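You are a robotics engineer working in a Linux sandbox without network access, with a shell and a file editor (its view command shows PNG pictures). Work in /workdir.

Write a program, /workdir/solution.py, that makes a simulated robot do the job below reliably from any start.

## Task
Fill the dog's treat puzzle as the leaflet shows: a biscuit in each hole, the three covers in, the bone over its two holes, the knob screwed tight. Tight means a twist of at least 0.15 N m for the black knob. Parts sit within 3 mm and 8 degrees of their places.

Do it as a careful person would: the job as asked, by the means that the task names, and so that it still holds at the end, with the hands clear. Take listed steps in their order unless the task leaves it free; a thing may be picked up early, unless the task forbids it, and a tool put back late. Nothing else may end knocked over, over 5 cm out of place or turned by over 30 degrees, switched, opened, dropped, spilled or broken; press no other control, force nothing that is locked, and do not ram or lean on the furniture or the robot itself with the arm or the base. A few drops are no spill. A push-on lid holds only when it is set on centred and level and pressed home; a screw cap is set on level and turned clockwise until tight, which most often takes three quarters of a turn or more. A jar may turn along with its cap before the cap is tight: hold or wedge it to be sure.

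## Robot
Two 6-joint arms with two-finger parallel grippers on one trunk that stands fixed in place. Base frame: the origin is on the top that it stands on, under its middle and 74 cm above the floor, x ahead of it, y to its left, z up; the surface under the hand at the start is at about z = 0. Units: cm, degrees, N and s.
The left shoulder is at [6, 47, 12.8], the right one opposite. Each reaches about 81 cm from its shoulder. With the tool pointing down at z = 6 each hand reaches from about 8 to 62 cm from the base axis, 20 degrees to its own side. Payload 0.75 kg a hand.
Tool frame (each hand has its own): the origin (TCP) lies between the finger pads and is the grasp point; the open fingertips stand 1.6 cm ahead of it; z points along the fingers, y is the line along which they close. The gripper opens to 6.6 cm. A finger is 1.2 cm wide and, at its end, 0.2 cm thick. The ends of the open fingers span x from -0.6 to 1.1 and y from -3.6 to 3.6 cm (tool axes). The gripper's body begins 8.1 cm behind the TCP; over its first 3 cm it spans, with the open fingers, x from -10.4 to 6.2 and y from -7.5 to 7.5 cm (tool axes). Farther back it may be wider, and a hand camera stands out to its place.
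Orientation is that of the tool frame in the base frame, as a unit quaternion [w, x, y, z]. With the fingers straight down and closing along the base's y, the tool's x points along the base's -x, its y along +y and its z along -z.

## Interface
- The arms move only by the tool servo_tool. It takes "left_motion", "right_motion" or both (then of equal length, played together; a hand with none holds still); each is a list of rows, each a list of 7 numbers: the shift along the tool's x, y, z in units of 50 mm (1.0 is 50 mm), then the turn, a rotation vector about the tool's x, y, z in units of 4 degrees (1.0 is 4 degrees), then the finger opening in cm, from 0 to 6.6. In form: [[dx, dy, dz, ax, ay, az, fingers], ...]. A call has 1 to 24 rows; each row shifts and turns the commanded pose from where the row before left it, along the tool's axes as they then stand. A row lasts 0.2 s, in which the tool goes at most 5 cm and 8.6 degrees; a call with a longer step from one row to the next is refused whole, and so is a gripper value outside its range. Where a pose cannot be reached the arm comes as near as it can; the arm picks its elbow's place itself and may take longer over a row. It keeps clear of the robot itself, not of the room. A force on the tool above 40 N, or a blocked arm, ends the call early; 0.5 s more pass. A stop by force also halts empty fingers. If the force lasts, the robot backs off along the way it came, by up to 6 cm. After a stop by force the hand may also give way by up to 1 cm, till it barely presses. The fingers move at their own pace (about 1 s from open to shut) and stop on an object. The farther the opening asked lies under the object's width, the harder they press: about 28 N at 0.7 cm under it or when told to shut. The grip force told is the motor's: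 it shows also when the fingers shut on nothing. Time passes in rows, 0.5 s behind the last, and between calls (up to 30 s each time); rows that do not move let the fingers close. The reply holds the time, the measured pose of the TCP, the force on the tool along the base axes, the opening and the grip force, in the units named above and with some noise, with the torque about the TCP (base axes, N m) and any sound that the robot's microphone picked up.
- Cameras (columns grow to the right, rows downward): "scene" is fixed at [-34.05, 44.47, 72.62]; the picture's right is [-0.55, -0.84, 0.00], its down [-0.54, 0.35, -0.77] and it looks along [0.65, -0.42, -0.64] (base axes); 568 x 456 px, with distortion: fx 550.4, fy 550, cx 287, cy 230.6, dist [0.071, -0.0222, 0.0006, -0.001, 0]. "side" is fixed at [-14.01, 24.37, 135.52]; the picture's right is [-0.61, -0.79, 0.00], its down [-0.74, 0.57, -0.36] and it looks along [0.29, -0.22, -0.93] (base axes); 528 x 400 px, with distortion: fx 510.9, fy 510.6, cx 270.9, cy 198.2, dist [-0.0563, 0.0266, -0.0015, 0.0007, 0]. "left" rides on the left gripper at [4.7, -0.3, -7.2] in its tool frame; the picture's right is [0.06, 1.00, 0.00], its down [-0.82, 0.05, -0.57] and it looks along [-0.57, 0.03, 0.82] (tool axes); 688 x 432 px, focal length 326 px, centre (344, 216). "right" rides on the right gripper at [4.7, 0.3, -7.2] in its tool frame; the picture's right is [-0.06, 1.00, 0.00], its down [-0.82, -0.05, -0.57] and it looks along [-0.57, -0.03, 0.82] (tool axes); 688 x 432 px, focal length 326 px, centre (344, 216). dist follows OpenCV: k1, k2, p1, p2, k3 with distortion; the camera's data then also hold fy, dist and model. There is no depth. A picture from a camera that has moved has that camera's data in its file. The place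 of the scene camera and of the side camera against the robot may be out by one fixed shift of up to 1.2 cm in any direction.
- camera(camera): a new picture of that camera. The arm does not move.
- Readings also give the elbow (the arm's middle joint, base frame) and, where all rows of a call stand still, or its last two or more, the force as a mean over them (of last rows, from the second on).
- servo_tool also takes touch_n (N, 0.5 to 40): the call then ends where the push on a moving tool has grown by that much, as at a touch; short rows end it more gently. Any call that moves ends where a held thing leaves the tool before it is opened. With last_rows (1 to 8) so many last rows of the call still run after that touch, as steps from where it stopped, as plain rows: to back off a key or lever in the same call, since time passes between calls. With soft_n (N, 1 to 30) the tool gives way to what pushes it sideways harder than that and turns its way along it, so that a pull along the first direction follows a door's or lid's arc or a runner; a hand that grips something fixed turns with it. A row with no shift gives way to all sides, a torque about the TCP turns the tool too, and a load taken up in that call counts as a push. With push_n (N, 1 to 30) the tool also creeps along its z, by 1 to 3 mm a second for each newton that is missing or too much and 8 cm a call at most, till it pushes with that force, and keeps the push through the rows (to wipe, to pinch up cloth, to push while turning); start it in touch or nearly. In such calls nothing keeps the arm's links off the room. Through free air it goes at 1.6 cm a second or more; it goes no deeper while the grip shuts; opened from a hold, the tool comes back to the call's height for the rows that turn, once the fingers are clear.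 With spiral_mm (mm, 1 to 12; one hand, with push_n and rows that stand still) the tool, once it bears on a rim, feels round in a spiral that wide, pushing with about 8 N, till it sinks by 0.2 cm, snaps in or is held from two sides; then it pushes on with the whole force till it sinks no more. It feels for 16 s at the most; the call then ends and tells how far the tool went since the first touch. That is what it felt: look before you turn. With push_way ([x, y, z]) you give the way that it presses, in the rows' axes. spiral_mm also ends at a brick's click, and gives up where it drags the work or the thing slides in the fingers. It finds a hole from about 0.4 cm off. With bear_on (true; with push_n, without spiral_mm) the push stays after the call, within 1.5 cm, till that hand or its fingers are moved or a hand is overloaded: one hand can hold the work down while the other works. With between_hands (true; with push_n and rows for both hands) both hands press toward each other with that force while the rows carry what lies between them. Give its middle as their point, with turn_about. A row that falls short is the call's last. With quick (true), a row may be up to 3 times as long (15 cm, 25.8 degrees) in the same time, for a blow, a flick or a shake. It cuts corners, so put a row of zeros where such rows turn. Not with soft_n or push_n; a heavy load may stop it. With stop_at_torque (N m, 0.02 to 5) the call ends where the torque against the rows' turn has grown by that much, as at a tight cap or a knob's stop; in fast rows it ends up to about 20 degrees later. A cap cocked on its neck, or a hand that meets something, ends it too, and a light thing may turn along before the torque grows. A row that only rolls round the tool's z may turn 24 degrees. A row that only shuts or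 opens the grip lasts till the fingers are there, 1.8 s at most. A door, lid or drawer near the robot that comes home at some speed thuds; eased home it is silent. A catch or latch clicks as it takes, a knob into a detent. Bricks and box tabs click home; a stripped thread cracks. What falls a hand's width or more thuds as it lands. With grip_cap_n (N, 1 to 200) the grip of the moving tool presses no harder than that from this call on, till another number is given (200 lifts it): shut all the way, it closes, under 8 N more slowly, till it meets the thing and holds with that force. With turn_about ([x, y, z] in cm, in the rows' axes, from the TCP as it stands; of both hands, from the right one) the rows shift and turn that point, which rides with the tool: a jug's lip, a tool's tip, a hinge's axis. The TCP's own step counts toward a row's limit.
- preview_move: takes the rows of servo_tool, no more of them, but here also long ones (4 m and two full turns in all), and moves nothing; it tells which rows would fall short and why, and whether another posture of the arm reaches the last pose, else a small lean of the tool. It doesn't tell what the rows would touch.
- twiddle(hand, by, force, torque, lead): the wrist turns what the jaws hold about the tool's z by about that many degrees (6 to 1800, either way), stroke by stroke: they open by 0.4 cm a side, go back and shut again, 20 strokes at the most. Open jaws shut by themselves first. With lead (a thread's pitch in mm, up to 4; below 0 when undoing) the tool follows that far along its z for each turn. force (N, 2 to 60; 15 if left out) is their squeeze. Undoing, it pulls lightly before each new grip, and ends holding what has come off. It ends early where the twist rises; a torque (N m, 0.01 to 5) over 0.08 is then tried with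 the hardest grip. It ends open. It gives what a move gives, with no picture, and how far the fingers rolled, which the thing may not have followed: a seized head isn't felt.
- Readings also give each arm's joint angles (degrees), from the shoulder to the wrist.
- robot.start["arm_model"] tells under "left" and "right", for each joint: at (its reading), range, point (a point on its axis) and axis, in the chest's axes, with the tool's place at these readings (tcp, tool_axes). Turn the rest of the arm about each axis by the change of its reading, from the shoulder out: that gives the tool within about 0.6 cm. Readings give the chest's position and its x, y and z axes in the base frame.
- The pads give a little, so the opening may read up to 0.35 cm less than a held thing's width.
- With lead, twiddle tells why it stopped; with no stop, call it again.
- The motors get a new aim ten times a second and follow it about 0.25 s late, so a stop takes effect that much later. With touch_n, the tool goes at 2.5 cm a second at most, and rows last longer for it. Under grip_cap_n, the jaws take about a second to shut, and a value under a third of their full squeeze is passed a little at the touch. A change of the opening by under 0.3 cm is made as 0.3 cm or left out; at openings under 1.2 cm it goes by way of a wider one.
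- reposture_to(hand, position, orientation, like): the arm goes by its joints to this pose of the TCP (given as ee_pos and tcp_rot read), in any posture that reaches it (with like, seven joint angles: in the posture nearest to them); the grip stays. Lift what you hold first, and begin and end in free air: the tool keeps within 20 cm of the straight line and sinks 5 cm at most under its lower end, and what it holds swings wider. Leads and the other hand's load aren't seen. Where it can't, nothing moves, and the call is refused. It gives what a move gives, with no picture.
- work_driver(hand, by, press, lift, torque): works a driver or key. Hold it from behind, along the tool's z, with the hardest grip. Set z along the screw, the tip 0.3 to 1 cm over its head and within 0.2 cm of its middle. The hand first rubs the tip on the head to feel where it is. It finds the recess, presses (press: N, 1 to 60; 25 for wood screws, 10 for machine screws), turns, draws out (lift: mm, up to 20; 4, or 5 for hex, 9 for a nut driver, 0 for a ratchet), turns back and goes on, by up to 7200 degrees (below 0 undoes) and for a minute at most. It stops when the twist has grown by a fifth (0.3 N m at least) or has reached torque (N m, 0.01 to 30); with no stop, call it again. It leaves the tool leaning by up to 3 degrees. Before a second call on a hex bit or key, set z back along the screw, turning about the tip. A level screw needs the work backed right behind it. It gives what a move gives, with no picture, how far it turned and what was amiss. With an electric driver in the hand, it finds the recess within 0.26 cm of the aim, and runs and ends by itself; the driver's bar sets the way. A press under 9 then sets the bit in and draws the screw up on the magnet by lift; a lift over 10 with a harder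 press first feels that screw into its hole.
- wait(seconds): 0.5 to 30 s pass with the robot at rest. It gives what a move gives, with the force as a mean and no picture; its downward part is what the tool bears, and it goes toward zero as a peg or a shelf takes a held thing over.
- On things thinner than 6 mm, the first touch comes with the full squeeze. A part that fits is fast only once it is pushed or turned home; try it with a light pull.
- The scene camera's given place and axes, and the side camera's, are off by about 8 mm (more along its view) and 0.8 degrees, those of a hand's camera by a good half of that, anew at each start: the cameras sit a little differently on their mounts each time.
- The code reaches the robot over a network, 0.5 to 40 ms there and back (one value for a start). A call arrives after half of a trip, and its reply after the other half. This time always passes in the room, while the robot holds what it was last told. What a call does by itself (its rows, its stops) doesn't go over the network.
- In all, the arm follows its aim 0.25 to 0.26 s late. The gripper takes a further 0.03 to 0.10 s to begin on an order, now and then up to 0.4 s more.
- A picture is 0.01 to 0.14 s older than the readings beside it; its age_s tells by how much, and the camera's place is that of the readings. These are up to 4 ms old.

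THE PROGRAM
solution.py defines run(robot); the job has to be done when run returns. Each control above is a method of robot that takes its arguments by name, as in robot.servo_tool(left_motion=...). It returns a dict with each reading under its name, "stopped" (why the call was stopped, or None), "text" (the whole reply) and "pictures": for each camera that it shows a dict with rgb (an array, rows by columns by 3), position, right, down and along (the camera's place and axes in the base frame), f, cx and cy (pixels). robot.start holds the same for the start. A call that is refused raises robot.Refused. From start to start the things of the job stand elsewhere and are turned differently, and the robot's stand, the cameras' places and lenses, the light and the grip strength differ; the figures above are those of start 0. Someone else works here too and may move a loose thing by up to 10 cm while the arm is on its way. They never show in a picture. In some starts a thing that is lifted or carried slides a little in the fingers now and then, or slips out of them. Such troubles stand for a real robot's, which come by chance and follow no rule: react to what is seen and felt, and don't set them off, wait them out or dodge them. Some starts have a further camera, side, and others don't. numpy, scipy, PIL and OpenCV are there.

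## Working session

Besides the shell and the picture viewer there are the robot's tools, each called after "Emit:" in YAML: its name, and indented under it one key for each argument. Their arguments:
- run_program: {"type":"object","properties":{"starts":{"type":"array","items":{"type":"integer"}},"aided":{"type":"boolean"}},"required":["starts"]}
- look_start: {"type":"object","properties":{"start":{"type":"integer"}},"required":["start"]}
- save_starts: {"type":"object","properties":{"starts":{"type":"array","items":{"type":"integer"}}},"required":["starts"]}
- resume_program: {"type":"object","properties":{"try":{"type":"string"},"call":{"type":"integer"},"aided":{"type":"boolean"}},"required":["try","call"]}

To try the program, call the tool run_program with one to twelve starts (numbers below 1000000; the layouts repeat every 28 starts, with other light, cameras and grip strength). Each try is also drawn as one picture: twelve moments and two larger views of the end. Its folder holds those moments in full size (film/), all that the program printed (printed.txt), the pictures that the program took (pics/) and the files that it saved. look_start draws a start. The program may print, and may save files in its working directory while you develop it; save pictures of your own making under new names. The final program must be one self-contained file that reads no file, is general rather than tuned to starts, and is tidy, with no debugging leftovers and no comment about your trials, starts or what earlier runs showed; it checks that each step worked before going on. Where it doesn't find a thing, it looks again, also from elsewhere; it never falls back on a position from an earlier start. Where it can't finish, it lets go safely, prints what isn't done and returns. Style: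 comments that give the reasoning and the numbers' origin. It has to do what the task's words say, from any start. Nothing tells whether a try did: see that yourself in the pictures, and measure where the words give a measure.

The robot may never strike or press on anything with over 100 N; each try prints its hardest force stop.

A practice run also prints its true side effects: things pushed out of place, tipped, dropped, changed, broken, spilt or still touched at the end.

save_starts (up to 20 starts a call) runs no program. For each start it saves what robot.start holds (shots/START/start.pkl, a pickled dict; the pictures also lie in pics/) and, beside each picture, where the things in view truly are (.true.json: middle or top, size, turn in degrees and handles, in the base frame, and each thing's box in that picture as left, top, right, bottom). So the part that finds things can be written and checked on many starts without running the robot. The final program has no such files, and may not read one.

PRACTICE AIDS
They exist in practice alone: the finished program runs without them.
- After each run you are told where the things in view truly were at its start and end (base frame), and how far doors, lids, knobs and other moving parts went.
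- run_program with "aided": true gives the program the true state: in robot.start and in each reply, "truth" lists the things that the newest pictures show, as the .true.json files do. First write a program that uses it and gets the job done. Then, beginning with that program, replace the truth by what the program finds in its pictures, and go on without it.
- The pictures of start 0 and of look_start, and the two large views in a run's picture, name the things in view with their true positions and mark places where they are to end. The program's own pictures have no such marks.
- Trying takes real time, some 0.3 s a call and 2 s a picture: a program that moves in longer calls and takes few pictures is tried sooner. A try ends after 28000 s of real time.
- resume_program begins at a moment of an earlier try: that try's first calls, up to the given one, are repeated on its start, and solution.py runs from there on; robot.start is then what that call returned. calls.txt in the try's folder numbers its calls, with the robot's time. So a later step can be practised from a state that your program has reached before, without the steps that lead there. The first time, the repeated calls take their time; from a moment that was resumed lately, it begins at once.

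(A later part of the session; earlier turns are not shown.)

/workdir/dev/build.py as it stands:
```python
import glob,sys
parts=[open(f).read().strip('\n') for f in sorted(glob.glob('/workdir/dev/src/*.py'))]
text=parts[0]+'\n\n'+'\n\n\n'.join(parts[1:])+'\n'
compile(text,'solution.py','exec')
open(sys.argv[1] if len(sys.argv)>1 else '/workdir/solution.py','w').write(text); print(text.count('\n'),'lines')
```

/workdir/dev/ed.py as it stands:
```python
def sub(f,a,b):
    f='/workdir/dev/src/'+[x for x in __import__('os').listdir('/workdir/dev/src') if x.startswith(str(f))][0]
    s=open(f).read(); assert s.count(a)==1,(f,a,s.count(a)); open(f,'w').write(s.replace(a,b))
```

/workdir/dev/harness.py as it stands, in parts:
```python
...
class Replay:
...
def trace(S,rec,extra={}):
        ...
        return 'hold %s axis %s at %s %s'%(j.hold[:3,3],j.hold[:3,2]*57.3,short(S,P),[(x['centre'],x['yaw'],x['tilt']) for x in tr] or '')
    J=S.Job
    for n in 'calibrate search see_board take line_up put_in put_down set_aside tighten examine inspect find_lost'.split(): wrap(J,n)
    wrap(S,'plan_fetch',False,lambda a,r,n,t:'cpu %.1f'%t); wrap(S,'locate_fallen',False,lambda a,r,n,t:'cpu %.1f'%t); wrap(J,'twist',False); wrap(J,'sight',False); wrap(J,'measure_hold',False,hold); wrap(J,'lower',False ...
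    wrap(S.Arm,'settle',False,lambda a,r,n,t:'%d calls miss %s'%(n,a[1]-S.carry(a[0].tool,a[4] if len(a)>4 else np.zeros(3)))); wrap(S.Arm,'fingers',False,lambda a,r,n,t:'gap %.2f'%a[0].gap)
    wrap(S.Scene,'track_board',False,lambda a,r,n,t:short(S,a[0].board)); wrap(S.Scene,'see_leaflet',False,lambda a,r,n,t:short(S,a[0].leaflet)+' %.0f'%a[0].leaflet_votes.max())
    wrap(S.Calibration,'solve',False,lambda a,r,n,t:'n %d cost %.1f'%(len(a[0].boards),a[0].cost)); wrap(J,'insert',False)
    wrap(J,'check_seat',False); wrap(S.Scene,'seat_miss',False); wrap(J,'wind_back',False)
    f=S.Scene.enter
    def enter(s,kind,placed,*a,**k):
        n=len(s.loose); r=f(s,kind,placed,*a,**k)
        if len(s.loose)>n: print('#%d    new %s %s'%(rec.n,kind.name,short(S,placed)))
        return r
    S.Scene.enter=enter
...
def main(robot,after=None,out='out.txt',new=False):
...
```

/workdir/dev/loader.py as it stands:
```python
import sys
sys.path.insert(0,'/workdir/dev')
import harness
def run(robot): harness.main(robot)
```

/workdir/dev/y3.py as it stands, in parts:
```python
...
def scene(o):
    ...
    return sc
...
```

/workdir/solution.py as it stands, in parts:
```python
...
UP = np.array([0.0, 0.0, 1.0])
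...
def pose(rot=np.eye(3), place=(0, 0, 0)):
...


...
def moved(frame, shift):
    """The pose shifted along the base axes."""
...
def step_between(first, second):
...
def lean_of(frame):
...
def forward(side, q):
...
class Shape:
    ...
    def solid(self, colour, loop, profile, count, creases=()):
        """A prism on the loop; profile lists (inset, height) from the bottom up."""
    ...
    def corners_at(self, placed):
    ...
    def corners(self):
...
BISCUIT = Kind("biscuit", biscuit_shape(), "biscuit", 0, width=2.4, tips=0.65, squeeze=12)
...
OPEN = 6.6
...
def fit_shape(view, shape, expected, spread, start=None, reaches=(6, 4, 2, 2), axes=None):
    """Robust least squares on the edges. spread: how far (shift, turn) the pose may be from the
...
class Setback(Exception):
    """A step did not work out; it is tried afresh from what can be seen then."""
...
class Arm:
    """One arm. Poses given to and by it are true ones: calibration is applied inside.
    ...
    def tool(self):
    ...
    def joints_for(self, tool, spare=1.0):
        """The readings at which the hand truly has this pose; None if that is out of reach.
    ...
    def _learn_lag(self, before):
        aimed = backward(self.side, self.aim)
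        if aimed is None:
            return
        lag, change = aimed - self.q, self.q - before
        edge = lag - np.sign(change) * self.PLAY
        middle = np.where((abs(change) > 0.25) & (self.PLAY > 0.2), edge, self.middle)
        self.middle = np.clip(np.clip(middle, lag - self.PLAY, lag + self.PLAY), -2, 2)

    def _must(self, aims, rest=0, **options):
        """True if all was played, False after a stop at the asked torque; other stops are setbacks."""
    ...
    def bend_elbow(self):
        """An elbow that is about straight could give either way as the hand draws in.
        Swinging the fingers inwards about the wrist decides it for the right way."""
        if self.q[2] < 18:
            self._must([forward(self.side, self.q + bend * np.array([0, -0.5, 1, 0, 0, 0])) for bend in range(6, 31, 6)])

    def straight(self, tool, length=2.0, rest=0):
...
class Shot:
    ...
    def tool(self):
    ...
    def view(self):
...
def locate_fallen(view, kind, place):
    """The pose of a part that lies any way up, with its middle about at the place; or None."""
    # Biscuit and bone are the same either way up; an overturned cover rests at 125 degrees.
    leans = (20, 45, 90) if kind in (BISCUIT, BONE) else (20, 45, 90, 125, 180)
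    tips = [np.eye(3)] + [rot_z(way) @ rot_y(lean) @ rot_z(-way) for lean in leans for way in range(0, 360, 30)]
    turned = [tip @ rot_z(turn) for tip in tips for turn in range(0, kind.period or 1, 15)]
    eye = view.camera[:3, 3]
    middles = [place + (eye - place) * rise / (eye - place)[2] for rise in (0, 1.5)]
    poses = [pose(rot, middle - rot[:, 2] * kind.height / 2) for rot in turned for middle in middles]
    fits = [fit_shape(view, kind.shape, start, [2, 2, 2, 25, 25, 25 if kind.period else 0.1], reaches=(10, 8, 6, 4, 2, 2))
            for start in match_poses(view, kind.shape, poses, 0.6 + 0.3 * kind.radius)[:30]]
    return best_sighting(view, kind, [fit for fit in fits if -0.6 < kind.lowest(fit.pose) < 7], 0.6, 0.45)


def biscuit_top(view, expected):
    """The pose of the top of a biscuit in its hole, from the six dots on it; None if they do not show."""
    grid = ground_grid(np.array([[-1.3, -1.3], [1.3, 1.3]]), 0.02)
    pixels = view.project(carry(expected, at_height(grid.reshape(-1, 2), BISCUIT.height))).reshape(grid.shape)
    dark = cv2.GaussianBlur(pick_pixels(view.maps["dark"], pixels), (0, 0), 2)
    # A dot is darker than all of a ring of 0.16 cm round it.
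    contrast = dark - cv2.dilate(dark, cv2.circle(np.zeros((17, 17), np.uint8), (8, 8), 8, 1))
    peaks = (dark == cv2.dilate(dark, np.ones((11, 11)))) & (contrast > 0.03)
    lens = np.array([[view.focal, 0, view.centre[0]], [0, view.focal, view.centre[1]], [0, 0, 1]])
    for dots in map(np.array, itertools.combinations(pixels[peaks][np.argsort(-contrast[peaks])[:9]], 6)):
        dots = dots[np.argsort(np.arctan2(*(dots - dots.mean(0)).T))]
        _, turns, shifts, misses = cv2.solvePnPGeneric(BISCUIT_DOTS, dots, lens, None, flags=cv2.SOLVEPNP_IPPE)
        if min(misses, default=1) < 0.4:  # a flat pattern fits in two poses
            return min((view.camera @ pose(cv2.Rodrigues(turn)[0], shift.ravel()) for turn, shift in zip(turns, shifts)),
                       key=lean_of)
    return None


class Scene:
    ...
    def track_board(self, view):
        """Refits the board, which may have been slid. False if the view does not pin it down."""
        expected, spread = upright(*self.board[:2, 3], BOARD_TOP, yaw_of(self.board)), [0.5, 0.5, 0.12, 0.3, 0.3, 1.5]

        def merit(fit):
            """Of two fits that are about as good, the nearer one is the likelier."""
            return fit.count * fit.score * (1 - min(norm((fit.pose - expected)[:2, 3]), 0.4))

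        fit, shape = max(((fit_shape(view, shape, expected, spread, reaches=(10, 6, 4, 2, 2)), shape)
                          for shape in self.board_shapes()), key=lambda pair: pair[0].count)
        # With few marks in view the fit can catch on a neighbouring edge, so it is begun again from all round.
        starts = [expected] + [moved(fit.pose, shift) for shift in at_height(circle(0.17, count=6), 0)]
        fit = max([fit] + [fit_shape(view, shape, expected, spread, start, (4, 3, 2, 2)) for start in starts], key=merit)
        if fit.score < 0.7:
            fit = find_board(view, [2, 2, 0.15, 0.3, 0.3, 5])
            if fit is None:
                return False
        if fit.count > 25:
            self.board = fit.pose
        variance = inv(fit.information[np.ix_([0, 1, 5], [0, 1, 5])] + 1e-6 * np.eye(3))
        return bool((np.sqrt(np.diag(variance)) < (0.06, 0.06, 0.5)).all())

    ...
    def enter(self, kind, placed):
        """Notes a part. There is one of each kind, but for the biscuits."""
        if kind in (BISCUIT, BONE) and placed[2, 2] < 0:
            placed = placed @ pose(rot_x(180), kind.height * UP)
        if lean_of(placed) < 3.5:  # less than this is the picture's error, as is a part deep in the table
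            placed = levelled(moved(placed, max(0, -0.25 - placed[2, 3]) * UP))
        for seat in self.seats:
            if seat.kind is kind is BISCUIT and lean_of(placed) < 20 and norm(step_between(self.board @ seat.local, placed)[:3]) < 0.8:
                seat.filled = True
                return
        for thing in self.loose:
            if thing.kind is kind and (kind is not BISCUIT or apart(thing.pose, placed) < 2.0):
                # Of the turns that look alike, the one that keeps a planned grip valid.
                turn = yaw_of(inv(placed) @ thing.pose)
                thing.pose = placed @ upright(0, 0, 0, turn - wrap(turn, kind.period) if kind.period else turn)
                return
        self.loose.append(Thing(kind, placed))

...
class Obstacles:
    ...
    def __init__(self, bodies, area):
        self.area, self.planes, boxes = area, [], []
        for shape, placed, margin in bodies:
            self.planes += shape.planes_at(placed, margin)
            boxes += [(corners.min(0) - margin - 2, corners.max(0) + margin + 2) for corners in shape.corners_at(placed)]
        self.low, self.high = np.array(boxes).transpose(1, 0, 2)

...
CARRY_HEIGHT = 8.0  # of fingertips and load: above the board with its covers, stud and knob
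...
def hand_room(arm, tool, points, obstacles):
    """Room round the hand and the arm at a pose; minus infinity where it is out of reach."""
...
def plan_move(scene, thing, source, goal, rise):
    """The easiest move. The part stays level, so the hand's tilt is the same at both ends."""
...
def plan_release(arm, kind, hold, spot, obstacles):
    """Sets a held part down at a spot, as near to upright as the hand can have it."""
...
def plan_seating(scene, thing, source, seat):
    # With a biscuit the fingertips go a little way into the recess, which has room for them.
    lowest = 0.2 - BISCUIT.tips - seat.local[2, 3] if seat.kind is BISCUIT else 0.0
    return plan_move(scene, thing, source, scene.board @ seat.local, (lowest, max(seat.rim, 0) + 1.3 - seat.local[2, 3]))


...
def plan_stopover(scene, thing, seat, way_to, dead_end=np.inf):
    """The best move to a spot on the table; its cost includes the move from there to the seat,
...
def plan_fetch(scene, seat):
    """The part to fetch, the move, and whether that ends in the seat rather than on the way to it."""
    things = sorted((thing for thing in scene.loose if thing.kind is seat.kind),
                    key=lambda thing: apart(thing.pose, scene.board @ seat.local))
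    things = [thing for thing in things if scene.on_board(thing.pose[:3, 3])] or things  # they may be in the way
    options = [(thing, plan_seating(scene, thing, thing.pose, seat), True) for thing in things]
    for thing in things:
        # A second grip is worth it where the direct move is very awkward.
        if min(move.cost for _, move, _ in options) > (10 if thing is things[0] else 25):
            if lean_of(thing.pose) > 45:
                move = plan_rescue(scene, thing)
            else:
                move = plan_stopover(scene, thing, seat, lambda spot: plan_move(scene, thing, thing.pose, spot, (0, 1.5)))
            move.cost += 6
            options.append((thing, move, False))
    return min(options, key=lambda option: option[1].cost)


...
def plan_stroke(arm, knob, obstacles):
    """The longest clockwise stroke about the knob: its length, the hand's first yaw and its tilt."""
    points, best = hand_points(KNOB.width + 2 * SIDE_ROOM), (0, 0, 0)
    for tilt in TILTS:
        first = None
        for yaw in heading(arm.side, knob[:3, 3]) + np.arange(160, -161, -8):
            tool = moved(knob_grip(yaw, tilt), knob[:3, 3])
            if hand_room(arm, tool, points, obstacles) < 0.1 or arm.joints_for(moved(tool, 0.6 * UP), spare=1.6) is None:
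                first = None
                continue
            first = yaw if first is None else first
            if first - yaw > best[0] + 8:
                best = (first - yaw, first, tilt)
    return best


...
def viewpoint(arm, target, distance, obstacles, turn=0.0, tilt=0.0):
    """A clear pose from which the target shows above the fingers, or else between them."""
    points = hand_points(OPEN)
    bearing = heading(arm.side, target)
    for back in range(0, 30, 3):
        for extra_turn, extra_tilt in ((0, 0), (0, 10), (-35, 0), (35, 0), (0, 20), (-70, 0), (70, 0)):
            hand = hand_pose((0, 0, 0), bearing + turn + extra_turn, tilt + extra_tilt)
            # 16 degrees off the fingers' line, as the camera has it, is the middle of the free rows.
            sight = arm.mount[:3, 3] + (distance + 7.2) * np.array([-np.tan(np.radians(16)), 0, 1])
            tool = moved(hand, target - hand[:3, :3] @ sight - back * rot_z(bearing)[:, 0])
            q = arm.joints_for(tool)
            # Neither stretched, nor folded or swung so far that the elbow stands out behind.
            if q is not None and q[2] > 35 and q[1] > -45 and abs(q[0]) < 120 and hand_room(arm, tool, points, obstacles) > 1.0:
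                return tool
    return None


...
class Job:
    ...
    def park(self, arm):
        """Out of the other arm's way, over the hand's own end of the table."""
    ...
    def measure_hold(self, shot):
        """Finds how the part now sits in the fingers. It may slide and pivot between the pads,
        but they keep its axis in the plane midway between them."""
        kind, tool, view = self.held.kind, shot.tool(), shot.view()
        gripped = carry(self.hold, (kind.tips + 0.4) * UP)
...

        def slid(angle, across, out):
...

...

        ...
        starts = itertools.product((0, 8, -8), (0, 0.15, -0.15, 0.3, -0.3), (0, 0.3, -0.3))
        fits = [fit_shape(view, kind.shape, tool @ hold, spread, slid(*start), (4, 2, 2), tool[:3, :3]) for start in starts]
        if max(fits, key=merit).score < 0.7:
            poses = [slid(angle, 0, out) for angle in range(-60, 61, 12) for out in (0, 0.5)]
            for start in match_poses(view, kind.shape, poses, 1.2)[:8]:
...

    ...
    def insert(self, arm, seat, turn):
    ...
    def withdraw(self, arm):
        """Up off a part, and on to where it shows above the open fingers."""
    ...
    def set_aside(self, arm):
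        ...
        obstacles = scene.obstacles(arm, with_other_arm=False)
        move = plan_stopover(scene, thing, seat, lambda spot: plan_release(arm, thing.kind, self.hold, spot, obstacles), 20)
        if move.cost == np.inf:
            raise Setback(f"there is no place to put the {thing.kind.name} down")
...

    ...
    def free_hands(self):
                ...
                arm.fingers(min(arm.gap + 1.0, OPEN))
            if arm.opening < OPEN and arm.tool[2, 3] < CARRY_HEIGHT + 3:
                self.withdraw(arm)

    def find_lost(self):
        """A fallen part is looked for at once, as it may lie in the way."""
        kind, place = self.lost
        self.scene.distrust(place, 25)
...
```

```bash
cd /workdir/dev; python - <<'E'
from ed import sub
sub(40,'''            self._must([forward(self.side, self.q + bend * np.array([0, -0.5, 1, 0, 0, 0])) for bend in range(6, 31, 6)])
''','''            swing = np.array([0, -0.5, 1, 0, 0, 0])
            self._must([forward(self.side, self.q + bend * swing) for bend in range(6, 31, 6)])
''')
sub(60,'''    fits = [fit_shape(view, kind.shape, start, [2, 2, 2, 25, 25, 25 if kind.period else 0.1], reaches=(10, 8, 6, 4, 2, 2))
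''','''    spread = [2, 2, 2, 25, 25, 25 if kind.period else 0.1]
    fits = [fit_shape(view, kind.shape, start, spread, reaches=(10, 8, 6, 4, 2, 2))
''')
sub(60,'''            return min((view.camera @ pose(cv2.Rodrigues(turn)[0], shift.ravel()) for turn, shift in zip(turns, shifts)),
                       key=lean_of)
''','''            tops = [pose(cv2.Rodrigues(turn)[0], shift.ravel()) for turn, shift in zip(turns, shifts)]
            return min((view.camera @ top for top in tops), key=lean_of)
''')
sub(60,'''        fit = max([fit] + [fit_shape(view, shape, expected, spread, start, (4, 3, 2, 2)) for start in starts], key=merit)
''','''        fit = max(fit, *(fit_shape(view, shape, expected, spread, start, (4, 3, 2, 2)) for start in starts), key=merit)
''')
sub(60,'''            if seat.kind is kind is BISCUIT and lean_of(placed) < 20 and norm(step_between(self.board @ seat.local, placed)[:3]) < 0.8:
''','''            there = norm(step_between(self.board @ seat.local, placed)[:3]) < 0.8
            if seat.kind is kind is BISCUIT and there and lean_of(placed) < 20:
''')
sub(60,'''            boxes += [(corners.min(0) - margin - 2, corners.max(0) + margin + 2) for corners in shape.corners_at(placed)]
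''','''            boxes += [(solid.min(0) - margin - 2, solid.max(0) + margin + 2) for solid in shape.corners_at(placed)]
''')
sub(70,'''    return plan_move(scene, thing, source, scene.board @ seat.local, (lowest, max(seat.rim, 0) + 1.3 - seat.local[2, 3]))
''','''    highest = max(seat.rim, 0) + 1.3 - seat.local[2, 3]
    return plan_move(scene, thing, source, scene.board @ seat.local, (lowest, highest))
''')
sub(70,'''                move = plan_stopover(scene, thing, seat, lambda spot: plan_move(scene, thing, thing.pose, spot, (0, 1.5)))
''','''                way_to = functools.partial(plan_move, scene, thing, thing.pose, rise=(0, 1.5))
                move = plan_stopover(scene, thing, seat, way_to)
''')
sub(70,'''            if hand_room(arm, tool, points, obstacles) < 0.1 or arm.joints_for(moved(tool, 0.6 * UP), spare=1.6) is None:
''','''            reached = arm.joints_for(moved(tool, 0.6 * UP), spare=1.6) is not None
            if not reached or hand_room(arm, tool, points, obstacles) < 0.1:
''')
sub(70,'''            if q is not None and q[2] > 35 and q[1] > -45 and abs(q[0]) < 120 and hand_room(arm, tool, points, obstacles) > 1.0:
''','''            at_ease = q is not None and q[2] > 35 and q[1] > -45 and abs(q[0]) < 120
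            if at_ease and hand_room(arm, tool, points, obstacles) > 1.0:
''')
sub(80,'''        fits = [fit_shape(view, kind.shape, tool @ hold, spread, slid(*start), (4, 2, 2), tool[:3, :3]) for start in starts]
''','''        fits = [fit_shape(view, kind.shape, tool @ hold, spread, slid(*start), (4, 2, 2), tool[:3, :3])
                for start in starts]
''')
sub(80,'''        move = plan_stopover(scene, thing, seat, lambda spot: plan_release(arm, thing.kind, self.hold, spot, obstacles), 20)
''','''        way_to = functools.partial(plan_release, arm, thing.kind, self.hold, obstacles=obstacles)
        move = plan_stopover(scene, thing, seat, way_to, dead_end=20)
''')
E
python build.py; awk 'length>120' ../solution.py | wc -l
# replay two logged runs with the tidied source: it must make the same calls to the end
cat > /tmp/rp.py <<'E'
import sys; sys.path.insert(0,'/workdir/dev'); import harness,numpy as np
rb=harness.Replay(sys.argv[1]); harness.main(rb,out='/tmp/rp_%s.txt'%sys.argv[1][-3:],new=True)
E
export OMP_NUM_THREADS=1; cd /tmp; python rp.py /workdir/runs/042_start343 & python rp.py /workdir/runs/042_start342; wait; for s in 342 343; do tail -2 /tmp/rp_$s.txt; diff <(sed 's/cpu.*//' /tmp/rp_$s.txt) <(sed 's/cpu.*//' /workdir/runs/042_start$s/out.txt) | wc -l; done; cp /workdir/solution.py /workdir/dev/sol_v2.py
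```

```text
2271 lines
0
Done: all parts sit in their places and the knob is tight.
calls 491 pics 104 wall 43 cpu 43
4
Done: all parts sit in their places and the knob is tight.
calls 537 pics 123 wall 62 cpu 62
4
```

```bash
diff <(sed 's/cpu.*//' /tmp/rp_342.txt) <(sed 's/cpu.*//' /workdir/runs/042_start342/out.txt); cd /workdir; head -14 solution.py | tail -4
```

```text
382c382
< calls 491 pics 104 wall 43 
---
> calls 491 pics 104 wall 1101 
"""

import collections
import copy
```

Emit:
run_program:
  starts: [404,405,406,407,408,409,410,411,412,413,414,415]

```text
start 404: the program ran to its end; ended at 719 s after 484 calls; force stops 0; side effects: none; picture: runs/043_start404/film.png
truly, at the start (base frame, cm): treat puzzle board middle [34.9, 6.6, 3.2], turned -96.0 degrees; round dog biscuit middle [8.2, 14.2, 0.8], turned -141.0 degrees; round dog biscuit middle [13.7, 19.1, 0.8], turned -125.0 degrees; round dog biscuit middle [35.6, 29.9, 0.8], turned 30.0 degrees; round dog biscuit middle [27.0, 26.7, 0.8], turned -63.0 degrees; round dog biscuit middle [10.3, 33.3, 0.8], turned -178.0 degrees; round cover middle [6.5, -10.3, 1.7], turned -77.0 degrees; square cover middle [34.2, -31.0, 1.7], turned 89.0 degrees; triangle cover middle [16.3, -6.9, 1.7], turned -92.0 degrees; wooden bone middle [39.1, 50.8, 0.8], turned 73.0 degrees; black knob middle [45.4, -25.4, 1.1], turned 55.0 degrees; leaflet middle [59.0, 6.3, 13.3], turned -88.0 degrees
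truly, at the end (base frame, cm): treat puzzle board middle [34.8, 6.8, 3.2], turned -95.0 degrees; round dog biscuit middle [40.2, 11.1, 1.8], turned -124.0 degrees; round dog biscuit middle [29.2, -1.9, 1.8], turned -121.0 degrees; round dog biscuit middle [30.6, 7.1, 1.8], turned 1.0 degrees; round dog biscuit middle [31.5, 16.3, 1.8], turned -69.0 degrees; round dog biscuit middle [39.3, 1.7, 1.8], turned -51.0 degrees; round cover middle [31.5, 16.3, 4.4], turned -52.0 degrees; square cover middle [30.7, 7.2, 4.4], turned 85.0 degrees; triangle cover middle [29.6, -2.0, 4.4], turned -94.0 degrees; wooden bone middle [39.8, 6.3, 4.3], turned -96.0 degrees; black knob middle [39.8, 6.3, 6.1], turned 44.0 degrees; leaflet middle [59.0, 6.3, 13.3], turned -88.0 degrees
knob: the knob is not where it was
Done: all parts sit in their places and the knob is tight.

start 405: the program ran to its end; ended at 831 s after 522 calls; force stops 0; side effects: none; picture: runs/043_start405/film.png
truly, at the start (base frame, cm): treat puzzle board middle [25.3, -4.1, 3.2], turned -177.0 degrees; round dog biscuit middle [7.7, 26.3, 0.8], turned 157.0 degrees; round dog biscuit middle [40.6, 23.8, 0.8], turned 131.0 degrees; round dog biscuit middle [19.6, 24.5, 0.8], turned -153.0 degrees; round dog biscuit middle [37.7, 13.2, 0.8], turned -49.0 degrees; round dog biscuit middle [43.4, 14.2, 0.8], turned -39.0 degrees; round cover middle [40.8, -46.9, 1.7], turned 134.0 degrees; square cover middle [32.2, -21.4, 1.7], turned 70.0 degrees; triangle cover middle [28.5, -34.4, 1.7], turned -50.0 degrees; wooden bone middle [30.8, 31.5, 0.8], turned -178.0 degrees; black knob middle [13.2, -27.7, 1.1], turned 159.0 degrees; leaflet middle [58.4, -11.5, 13.3], turned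 -83.0 degrees
truly, at the end (base frame, cm): treat puzzle board middle [25.3, -4.1, 3.2], turned -177.0 degrees; round dog biscuit middle [25.1, 0.1, 1.8], turned 170.0 degrees; round dog biscuit middle [20.7, -9.3, 1.8], turned 93.0 degrees; round dog biscuit middle [34.3, 0.6, 1.8], turned -158.0 degrees; round dog biscuit middle [15.9, 0.2, 1.8], turned -75.0 degrees; round dog biscuit middle [30.3, -8.7, 1.8], turned -56.0 degrees; round cover middle [34.3, 0.4, 4.4], turned -164.0 degrees; square cover middle [25.1, 0.1, 4.4], turned 93.0 degrees; triangle cover middle [16.3, 0.6, 4.4], turned -57.0 degrees; wooden bone middle [25.6, -9.1, 4.3], turned 3.0 degrees; black knob middle [25.5, -9.1, 6.1], turned 114.0 degrees; leaflet middle [58.4, -11.5, 13.3], turned -83.0 degrees
Done: all parts sit in their places and the knob is tight.

start 406: the program ran to its end; ended at 1066 s after 632 calls; force stops 0; side effects: none; picture: runs/043_start406/film.png
truly, at the start (base frame, cm): treat puzzle board middle [25.3, 12.3, 3.2], turned -92.0 degrees; round dog biscuit middle [18.2, 44.9, 0.8], turned -94.0 degrees; round dog biscuit middle [16.9, 39.7, 0.8], turned 126.0 degrees; round dog biscuit middle [6.0, 19.8, 0.8], turned -153.0 degrees; round dog biscuit middle [12.6, 32.4, 0.8], turned -23.0 degrees; round dog biscuit middle [21.5, 33.0, 0.8], turned -85.0 degrees; round cover middle [10.5, 13.1, 1.7], turned 176.0 degrees; square cover middle [24.4, -24.4, 1.7], turned 12.0 degrees; triangle cover middle [29.2, -13.7, 1.7], turned -51.0 degrees; wooden bone middle [24.8, 44.4, 0.8], turned -90.0 degrees; black knob middle [5.8, -25.3, 1.1], turned -6.0 degrees
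truly, at the end (base frame, cm): treat puzzle board middle [25.3, 12.4, 3.2], turned -92.0 degrees; round dog biscuit middle [30.0, 7.6, 1.8], turned -143.0 degrees; round dog biscuit middle [30.3, 17.3, 1.8], turned 116.0 degrees; round dog biscuit middle [20.2, 3.4, 1.8], turned -133.0 degrees; round dog biscuit middle [21.3, 21.7, 1.8], turned -13.0 degrees; round dog biscuit middle [21.1, 12.6, 1.8], turned -105.0 degrees; round cover middle [21.4, 21.7, 4.4], turned -163.0 degrees; square cover middle [21.1, 12.5, 4.4], turned -2.0 degrees; triangle cover middle [20.6, 3.3, 4.4], turned -92.0 degrees; wooden bone middle [30.2, 12.3, 4.3], turned -91.0 degrees; black knob middle [30.3, 12.3, 6.1], turned -157.0 degrees; leaflet middle [56.1, 13.4, 13.3], turned -88.0 degrees
first biscuit under the bone: no arm can bring the biscuit to its place
Done: all parts sit in their places and the knob is tight.

start 407: the program ran to its end; ended at 732 s after 467 calls; force stops 0; side effects: none; picture: runs/043_start407/film.png
truly, at the start (base frame, cm): treat puzzle board middle [23.3, 6.0, 3.2], turned -174.0 degrees; round dog biscuit middle [18.0, 23.1, 0.8], turned -31.0 degrees; round dog biscuit middle [18.3, 42.2, 0.8], turned -2.0 degrees; round dog biscuit middle [14.4, 36.7, 0.8], turned -82.0 degrees; round dog biscuit middle [34.7, 44.4, 0.8], turned 33.0 degrees; round dog biscuit middle [43.6, 27.7, 0.8], turned 66.0 degrees; round cover middle [46.2, -29.1, 1.7], turned 26.0 degrees; square cover middle [34.2, -30.7, 1.7], turned 39.0 degrees; triangle cover middle [33.1, -15.5, 1.7], turned 138.0 degrees; wooden bone middle [36.3, 26.8, 0.8], turned -86.0 degrees; black knob middle [18.3, -27.3, 1.1], turned 50.0 degrees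; leaflet middle [63.3, 6.5, 13.3], turned -84.0 degrees
truly, at the end (base frame, cm): treat puzzle board middle [23.3, 5.9, 3.2], turned -175.0 degrees; round dog biscuit middle [32.1, 11.0, 1.8], turned -22.0 degrees; round dog biscuit middle [18.9, 0.5, 1.8], turned -50.0 degrees; round dog biscuit middle [28.4, 1.4, 1.8], turned -115.0 degrees; round dog biscuit middle [22.8, 10.1, 1.8], turned -31.0 degrees; round dog biscuit middle [13.6, 9.9, 1.8], turned 27.0 degrees; round cover middle [32.0, 11.0, 4.4], turned 62.0 degrees; square cover middle [22.8, 10.1, 4.4], turned 95.0 degrees; triangle cover middle [13.7, 9.3, 4.4], turned -175.0 degrees; wooden bone middle [23.7, 0.9, 4.3], turned 5.0 degrees; black knob middle [23.7, 0.9, 6.1], turned 45.0 degrees
Done: all parts sit in their places and the knob is tight.

start 408: the program ran to its end; ended at 664 s after 430 calls; force stops 0; side effects: none; picture: runs/043_start408/film.png
truly, at the start (base frame, cm): treat puzzle board middle [24.3, -4.3, 3.2], turned -91.0 degrees; round dog biscuit middle [25.3, 22.3, 0.8], turned 64.0 degrees; round dog biscuit middle [45.8, 27.3, 0.8], turned -91.0 degrees; round dog biscuit middle [10.8, -1.0, 0.8], turned 132.0 degrees; round dog biscuit middle [32.8, 19.9, 0.8], turned 26.0 degrees; round dog biscuit middle [17.9, 31.4, 0.8], turned -166.0 degrees; round cover middle [30.6, -36.9, 1.7], turned -6.0 degrees; square cover middle [3.8, -32.0, 1.7], turned 174.0 degrees; triangle cover middle [2.4, -11.4, 1.7], turned 104.0 degrees; wooden bone middle [5.3, 28.0, 0.8], turned 90.0 degrees; black knob middle [39.5, 2.0, 1.1], turned -172.0 degrees; leaflet middle [56.8, -0.3, 13.3], turned -86.0 degrees
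truly, at the end (base frame, cm): treat puzzle board middle [24.3, -4.2, 3.2], turned -90.0 degrees; round dog biscuit middle [29.2, 0.7, 1.8], turned 56.0 degrees; round dog biscuit middle [29.2, -9.1, 1.8], turned -126.0 degrees; round dog biscuit middle [19.4, -13.5, 1.8], turned -168.0 degrees; round dog biscuit middle [20.1, 5.0, 1.8], turned -14.0 degrees; round dog biscuit middle [20.1, -4.2, 1.8], turned 166.0 degrees; round cover middle [20.1, 5.0, 4.4], turned 47.0 degrees; square cover middle [20.1, -4.3, 4.4], turned -180.0 degrees; triangle cover middle [20.0, -13.4, 4.4], turned -91.0 degrees; wooden bone middle [29.3, -4.3, 4.3], turned 89.0 degrees; black knob middle [29.3, -4.3, 6.1], turned 149.0 degrees
Done: all parts sit in their places and the knob is tight.

start 409: the program ran to its end; ended at 610 s after 416 calls; force stops 0; side effects: none; picture: runs/043_start409/film.png
truly, at the start (base frame, cm): treat puzzle board middle [28.3, 5.4, 3.2], turned 1.0 degrees; round dog biscuit middle [51.5, 34.0, 0.8], turned -86.0 degrees; round dog biscuit middle [9.0, 24.0, 0.8], turned -180.0 degrees; round dog biscuit middle [44.0, 31.0, 0.8], turned 50.0 degrees; round dog biscuit middle [20.3, 28.4, 0.8], turned 98.0 degrees; round dog biscuit middle [39.4, 39.5, 0.8], turned 165.0 degrees; round cover middle [35.7, -19.3, 1.7], turned -77.0 degrees; square cover middle [33.2, -38.4, 1.7], turned -54.0 degrees; triangle cover middle [17.8, -18.8, 1.7], turned 114.0 degrees; wooden bone middle [35.9, 27.6, 0.8], turned -100.0 degrees; black knob middle [49.9, -30.7, 1.1], turned 32.0 degrees; leaflet middle [58.6, 2.8, 13.3], turned -99.0 degrees
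truly, at the end (base frame, cm): treat puzzle board middle [28.3, 5.4, 3.2], turned 1.0 degrees; round dog biscuit middle [37.6, 0.8, 1.8], turned -114.0 degrees; round dog biscuit middle [23.5, 10.3, 1.8], turned -169.0 degrees; round dog biscuit middle [28.4, 1.1, 1.8], turned 2.0 degrees; round dog biscuit middle [32.9, 10.4, 1.8], turned 98.0 degrees; round dog biscuit middle [19.1, 1.1, 1.8], turned 95.0 degrees; round cover middle [19.2, 1.1, 4.4], turned -47.0 degrees; square cover middle [28.4, 1.3, 4.4], turned 1.0 degrees; triangle cover middle [37.2, 0.5, 4.4], turned 122.0 degrees; wooden bone middle [28.3, 10.4, 4.3], turned 1.0 degrees; black knob middle [28.2, 10.4, 6.9], turned 55.0 degrees
knob: a place is out of the right arm's reach
knob: a place is out of the right arm's reach
knob: a place is out of the right arm's reach
knob: a place is out of the right arm's reach
knob: a place is out of the right arm's reach
knob: a place is out of the right arm's reach
knob: a place is out of the right arm's reach
knob: a place is out of the right arm's reach
knob: a place is out of the right arm's reach
knob: a place is out of the right arm's reach
knob: a place is out of the right arm's reach
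knob: a place is out of the right arm's reach
Giving up: 12 attempts did not do it. Not done: knob, screwing the knob tight, the last check.
clearing the hands: a place is out of the right arm's reach
clearing the hands: a place is out of the right arm's reach
clearing the hands: a place is out of the right arm's reach

start 410: the program ran to its end; ended at 621 s after 415 calls; force stops 0; side effects: none; picture: runs/043_start410/film.png
truly, at the start (base frame, cm): treat puzzle board middle [31.5, 2.3, 3.2], turned -82.0 degrees; round dog biscuit middle [39.7, 25.6, 0.8], turned -111.0 degrees; round dog biscuit middle [19.1, 29.6, 0.8], turned 138.0 degrees; round dog biscuit middle [46.0, 39.1, 0.8], turned 36.0 degrees; round dog biscuit middle [40.7, 30.6, 0.8], turned -5.0 degrees; round dog biscuit middle [34.9, 38.3, 0.8], turned -101.0 degrees; round cover middle [25.4, -22.8, 1.7], turned 62.0 degrees; square cover middle [7.8, -26.5, 1.7], turned 122.0 degrees; triangle cover middle [12.6, -1.3, 1.7], turned 15.0 degrees; wooden bone middle [2.9, 23.2, 0.8], turned 137.0 degrees; black knob middle [29.4, -31.8, 1.1], turned 134.0 degrees; leaflet middle [61.3, 2.9, 13.3], turned -99.0 degrees
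truly, at the end (base frame, cm): treat puzzle board middle [31.5, 2.3, 3.2], turned -82.0 degrees; round dog biscuit middle [27.4, 1.6, 1.8], turned -142.0 degrees; round dog biscuit middle [35.7, 7.8, 1.8], turned 139.0 degrees; round dog biscuit middle [26.1, 10.7, 1.8], turned -29.0 degrees; round dog biscuit middle [28.0, -7.4, 1.8], turned -36.0 degrees; round dog biscuit middle [37.0, -1.7, 1.8], turned -142.0 degrees; round cover middle [26.1, 10.8, 4.4], turned 80.0 degrees; square cover middle [27.3, 1.6, 4.4], turned -172.0 degrees; triangle cover middle [27.8, -7.2, 4.4], turned 38.0 degrees; wooden bone middle [36.5, 2.9, 4.3], turned 98.0 degrees; black knob middle [36.5, 3.0, 6.1], turned 141.0 degrees
biscuit under the round cover: the biscuit is not where it was
Done: all parts sit in their places and the knob is tight.

start 411: the program ran to its end; ended at 857 s after 507 calls; force stops 0; side effects: none; picture: runs/043_start411/film.png
truly, at the start (base frame, cm): treat puzzle board middle [19.4, -4.4, 3.2], turned -105.0 degrees; round dog biscuit middle [23.1, 29.6, 0.8], turned 175.0 degrees; round dog biscuit middle [37.4, 47.2, 0.8], turned 99.0 degrees; round dog biscuit middle [19.7, 23.0, 0.8], turned 36.0 degrees; round dog biscuit middle [7.8, 17.8, 0.8], turned 148.0 degrees; round dog biscuit middle [20.2, 16.0, 0.8], turned -90.0 degrees; round cover middle [24.8, -27.3, 1.7], turned -140.0 degrees; square cover middle [35.3, -28.4, 1.7], turned 109.0 degrees; triangle cover middle [20.6, -36.1, 1.7], turned -108.0 degrees; wooden bone middle [36.1, 24.5, 0.8], turned -42.0 degrees; black knob middle [43.3, -19.2, 1.1], turned 47.0 degrees; leaflet middle [63.1, 15.2, 13.3], turned -91.0 degrees
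truly, at the end (base frame, cm): treat puzzle board middle [19.4, -4.4, 3.2], turned -106.0 degrees; round dog biscuit middle [25.3, -1.1, 1.8], turned 159.0 degrees; round dog biscuit middle [23.0, -10.5, 1.8], turned 26.0 degrees; round dog biscuit middle [12.3, -11.8, 1.8], turned 12.0 degrees; round dog biscuit middle [17.8, 5.6, 1.8], turned 161.0 degrees; round dog biscuit middle [15.4, -3.3, 1.8], turned -108.0 degrees; round cover middle [17.8, 5.6, 4.4], turned -107.0 degrees; square cover middle [15.4, -3.3, 4.4], turned 164.0 degrees; triangle cover middle [12.7, -12.1, 4.4], turned -106.0 degrees; wooden bone middle [24.2, -5.9, 4.3], turned -106.0 degrees; black knob middle [24.2, -5.8, 6.1], turned 58.0 degrees; leaflet middle [63.1, 15.2, 13.3], turned -91.0 degrees
Done: all parts sit in their places and the knob is tight.

start 412: the program ran to its end; ended at 638 s after 416 calls; force stops 0; side effects: none; picture: runs/043_start412/film.png
truly, at the start (base frame, cm): treat puzzle board middle [32.2, 3.7, 3.2], turned -93.0 degrees; round dog biscuit middle [12.2, 3.6, 0.8], turned -42.0 degrees; round dog biscuit middle [38.4, 26.0, 0.8], turned -39.0 degrees; round dog biscuit middle [47.8, 23.2, 0.8], turned -75.0 degrees; round dog biscuit middle [13.0, 25.2, 0.8], turned 57.0 degrees; round dog biscuit middle [32.0, 25.1, 0.8], turned -114.0 degrees; round cover middle [45.0, -19.5, 1.7], turned -54.0 degrees; square cover middle [30.9, -34.7, 1.7], turned 76.0 degrees; triangle cover middle [21.8, -26.7, 1.7], turned -26.0 degrees; wooden bone middle [34.0, 44.8, 0.8], turned -44.0 degrees; black knob middle [15.5, -6.9, 1.1], turned 54.0 degrees; leaflet middle [64.2, 10.4, 13.3], turned -87.0 degrees
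truly, at the end (base frame, cm): treat puzzle board middle [32.2, 3.8, 3.2], turned -93.0 degrees; round dog biscuit middle [36.9, -1.4, 1.8], turned -17.0 degrees; round dog biscuit middle [37.4, 8.3, 1.8], turned -116.0 degrees; round dog biscuit middle [28.5, 13.2, 1.8], turned 71.0 degrees; round cover middle [28.4, 13.2, 4.4], turned -27.0 degrees; square cover middle [27.9, 4.0, 4.4], turned 87.0 degrees; triangle cover middle [26.6, -4.7, 4.4], turned 27.0 degrees; wooden bone middle [37.1, 3.5, 4.3], turned -93.0 degrees; black knob middle [37.1, 3.5, 6.1], turned 59.0 degrees; leaflet middle [64.2, 10.4, 13.3], turned -87.0 degrees
triangle cover: the right arm was stopped: stopped in row 4 (right hand): the held thing left the tool; the commanded pose is now the measured one
Done: all parts sit in their places and the knob is tight.

start 413: the program ran to its end; ended at 849 s after 514 calls; force stops 0; side effects: none; picture: runs/043_start413/film.png
truly, at the start (base frame, cm): treat puzzle board middle [22.3, -5.2, 3.2], turned 169.0 degrees; round dog biscuit middle [35.1, 11.2, 0.8], turned 110.0 degrees; round dog biscuit middle [41.9, 8.1, 0.8], turned -100.0 degrees; round dog biscuit middle [22.4, 13.3, 0.8], turned -109.0 degrees; round dog biscuit middle [41.3, 35.3, 0.8], turned -58.0 degrees; round dog biscuit middle [18.3, 32.6, 0.8], turned 140.0 degrees; round cover middle [28.9, -31.3, 1.7], turned 122.0 degrees; square cover middle [42.4, -36.4, 1.7], turned -146.0 degrees; triangle cover middle [25.3, -47.8, 1.7], turned 71.0 degrees; wooden bone middle [33.2, 23.9, 0.8], turned 39.0 degrees; black knob middle [12.6, -21.3, 1.1], turned 149.0 degrees; leaflet middle [59.1, -10.1, 13.3], turned -91.0 degrees
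truly, at the end (base frame, cm): treat puzzle board middle [22.3, -5.2, 3.2], turned 169.0 degrees; round dog biscuit middle [23.1, -1.0, 1.8], turned 90.0 degrees; round dog biscuit middle [26.0, -11.0, 1.8], turned -120.0 degrees; round dog biscuit middle [16.6, -9.2, 1.8], turned -114.0 degrees; round dog biscuit middle [32.2, -2.9, 1.8], turned 129.0 degrees; round cover middle [32.1, -2.9, 4.4], turned 151.0 degrees; square cover middle [23.1, -1.1, 4.4], turned -101.0 degrees; triangle cover middle [14.1, 0.8, 4.4], turned 170.0 degrees; wooden bone middle [21.4, -10.2, 4.3], turned -11.0 degrees; black knob middle [21.4, -10.1, 6.1], turned 127.0 degrees; leaflet middle [59.1, -10.1, 13.3], turned -91.0 degrees
Done: all parts sit in their places and the knob is tight.

start 414: the program ran to its end; ended at 699 s after 461 calls; force stops 0; side effects: none; picture: runs/043_start414/film.png
truly, at the start (base frame, cm): treat puzzle board middle [29.0, 0.2, 3.2], turned 179.0 degrees; round dog biscuit middle [9.2, 33.4, 0.8], turned -105.0 degrees; round dog biscuit middle [47.4, 22.8, 0.8], turned -96.0 degrees; round dog biscuit middle [34.2, 19.8, 0.8], turned 74.0 degrees; round dog biscuit middle [21.7, 22.1, 0.8], turned 147.0 degrees; round dog biscuit middle [27.7, 25.5, 0.8], turned 91.0 degrees; round cover middle [39.2, -18.5, 1.7], turned 157.0 degrees; square cover middle [21.7, -19.0, 1.7], turned -53.0 degrees; triangle cover middle [20.2, -35.1, 1.7], turned 19.0 degrees; wooden bone middle [33.9, 40.8, 0.8], turned -48.0 degrees; black knob middle [12.7, -21.1, 1.1], turned -83.0 degrees; leaflet middle [62.4, 10.9, 13.3], turned -91.0 degrees
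truly, at the end (base frame, cm): treat puzzle board middle [28.9, 0.0, 3.2], turned 178.0 degrees; round dog biscuit middle [33.6, -5.1, 1.8], turned 52.0 degrees; round dog biscuit middle [19.8, 5.2, 1.8], turned -157.0 degrees; round dog biscuit middle [23.9, -4.8, 1.8], turned 93.0 degrees; round dog biscuit middle [29.0, 4.3, 1.8], turned 131.0 degrees; round dog biscuit middle [38.2, 4.1, 1.8], turned 77.0 degrees; round cover middle [38.2, 3.9, 4.4], turned 174.0 degrees; square cover middle [29.0, 4.2, 4.4], turned -92.0 degrees; triangle cover middle [19.5, 5.3, 4.4], turned 58.0 degrees; wooden bone middle [28.8, -5.0, 4.3], turned -2.0 degrees; black knob middle [28.8, -5.0, 6.1], turned -119.0 degrees; leaflet middle [62.4, 10.9, 13.3], turned -91.0 degrees
biscuit under the triangle cover: the biscuit is not where it was
Done: all parts sit in their places and the knob is tight.

start 415: the program ran to its end; ended at 599 s after 387 calls; force stops 0; side effects: none; picture: runs/043_start415/film.png
truly, at the start (base frame, cm): treat puzzle board middle [28.6, 2.9, 3.2], turned -96.0 degrees; round dog biscuit middle [23.8, 22.4, 0.8], turned -157.0 degrees; round dog biscuit middle [29.8, 32.1, 0.8], turned -96.0 degrees; round dog biscuit middle [28.0, 42.9, 0.8], turned 6.0 degrees; round dog biscuit middle [36.5, 21.6, 0.8], turned 11.0 degrees; round dog biscuit middle [18.0, 27.0, 0.8], turned 23.0 degrees; round cover middle [44.4, -13.1, 1.7], turned 5.0 degrees; square cover middle [24.4, -23.8, 1.7], turned -36.0 degrees; triangle cover middle [34.1, -32.3, 1.7], turned 172.0 degrees; wooden bone middle [43.3, 37.5, 0.8], turned -10.0 degrees; black knob middle [9.5, 3.0, 1.1], turned -20.0 degrees; leaflet middle [62.6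, 5.9, 13.3], turned -82.0 degrees
truly, at the end (base frame, cm): treat puzzle board middle [28.6, 2.9, 3.2], turned -96.0 degrees; round dog biscuit middle [22.9, -5.8, 1.8], turned -171.0 degrees; round dog biscuit middle [34.1, 7.1, 1.8], turned -121.0 degrees; round dog biscuit middle [25.3, 12.6, 1.8], turned -44.0 degrees; round dog biscuit middle [24.4, 3.3, 1.8], turned -14.0 degrees; round dog biscuit middle [33.0, -2.4, 1.8], turned 23.0 degrees; round cover middle [25.4, 12.4, 4.4], turned 9.0 degrees; square cover middle [24.4, 3.3, 4.4], turned -5.0 degrees; triangle cover middle [23.4, -5.8, 4.4], turned -95.0 degrees; wooden bone middle [33.6, 2.3, 4.3], turned -96.0 degrees; black knob middle [33.6, 2.4, 6.1], turned -117.0 degrees
Done: all parts sit in their places and the knob is tight.
```

```bash
cd /workdir; cmp solution.py dev/sol_v2.py && echo same; ls runs/043_start409 | head; tail -32 runs/043_start409/calls.txt | cut -c1-260; ls runs/043_start409/pics | tail -4
```

```text
same
calls.txt
film
film.png
pics
printed.txt
solution.py
385 571.4 s servo_tool
386 572.1 s servo_tool
387 572.8 s servo_tool
388 574.1 s servo_tool
389 575.3 s servo_tool
390 576.6 s servo_tool
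391 580.1 s servo_tool
392 581.9 s servo_tool
393 581.9 s camera
394 583.5 s servo_tool
395 584.5 s servo_tool
396 584.5 s camera
397 586.3 s servo_tool
398 587.0 s servo_tool
399 587.7 s servo_tool
400 588.5 s servo_tool
401 589.2 s servo_tool
402 589.9 s servo_tool
403 590.6 s servo_tool
404 591.3 s servo_tool
405 592.1 s servo_tool
406 594.4 s servo_tool
407 595.1 s servo_tool
408 595.8 s servo_tool
409 596.5 s servo_tool
410 596.6 s camera
411 599.6 s servo_tool
412 600.8 s servo_tool
413 603.3 s servo_tool
414 608.6 s servo_tool
415 609.6 s servo_tool
416 610.3 s servo_tool
440_right.json
440_right.png
454_right.json
454_right.png
```

```bash
cd /workdir; ls runs/043_start409/pics | grep png | sort -n | tail -8; ls runs/043_start409/film; wc -l runs/043_start409/calls.txt; tail -3 runs/043_start409/calls.txt; cat runs/043_start409/pics/$(ls runs/043_start409/pics | grep json | sort -n | tail -1)
```

```text
399_left.png
405_left.png
421_left.png
424_right.png
426_right.png
437_right.png
440_right.png
454_right.png
00_0s.png
01_32s.png
02_63s.png
03_102s.png
04_129s.png
05_160s.png
06_202s.png
07_252s.png
08_316s.png
09_419s.png
10_519s.png
11_610s.png
416 runs/043_start409/calls.txt
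414 608.6 s servo_tool
415 609.6 s servo_tool
416 610.3 s servo_tool
{"position": [25.44, 4.09, 13.47], "right": [-0.9209, 0.3897, -0.0047], "down": [0.2323, 0.5585, 0.7964], "along": [0.313, 0.7322, -0.6048], "f": 326.4, "cx": 344.0, "cy": 216.0, "age_s": 0.109}
```

View /workdir/runs/043_start409/film.png

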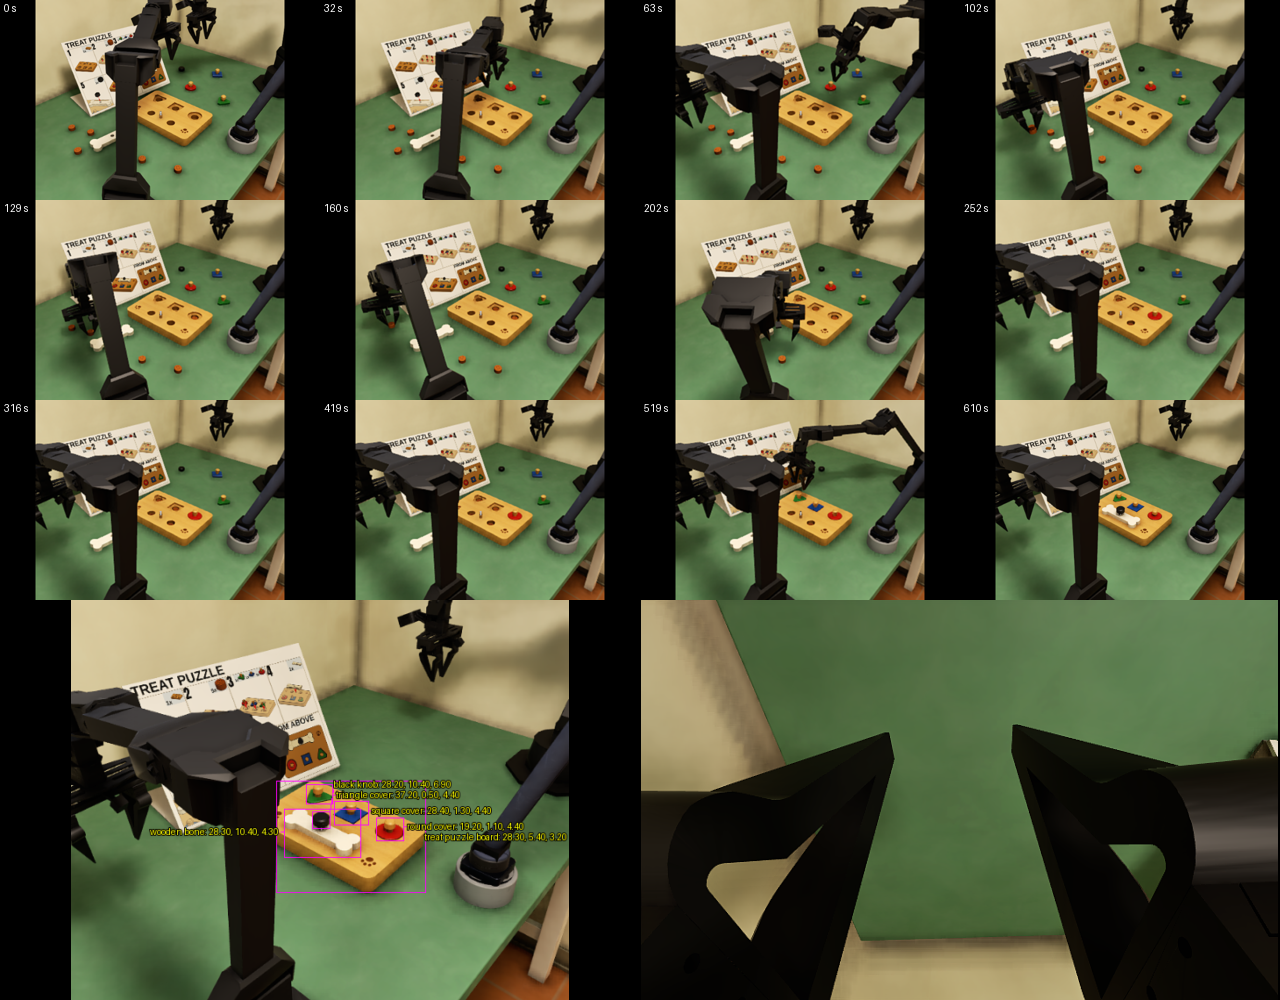

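```bash
cd /workdir/dev; python - <<'E'
from ed import sub
sub(40,'''                if aimed is None:
                    raise Setback(f"a place is out of the {self.side} arm's reach")
''','''                if aimed is None:  # at the very end of the reach it takes turns to stay inside it
                    self.follow([pose(self.tool[:3, :3], goal) for goal in goals[1:]])
                    return
''')
sub(80,'''            if arm.opening < OPEN and arm.tool[2, 3] < CARRY_HEIGHT + 3:
                self.withdraw(arm)
''','''            if arm.opening < OPEN and arm.tool[2, 3] < CARRY_HEIGHT + 3:
                try:
                    self.withdraw(arm)
                except Setback:
                    self.park(arm)
''')
s=open('harness.py').read()
if 'FALLBACK' not in s:
    s=s.replace("    f=S.Scene.enter\n","""    F=S.Arm.follow
    def follow(a,*x,**k):
        if sys._getframe(1).f_code.co_name=='shift_to': print('#%d FALLBACK in shift_to from %s q %s'%(rec.n,sys._getframe(2).f_code.co_name,a.q))
        return F(a,*x,**k)
    S.Arm.follow=follow
    f=S.Scene.enter
""")
    open('harness.py','w').write(s)
E
cp loader.py ../solution.py
```

```text
(no output)
```

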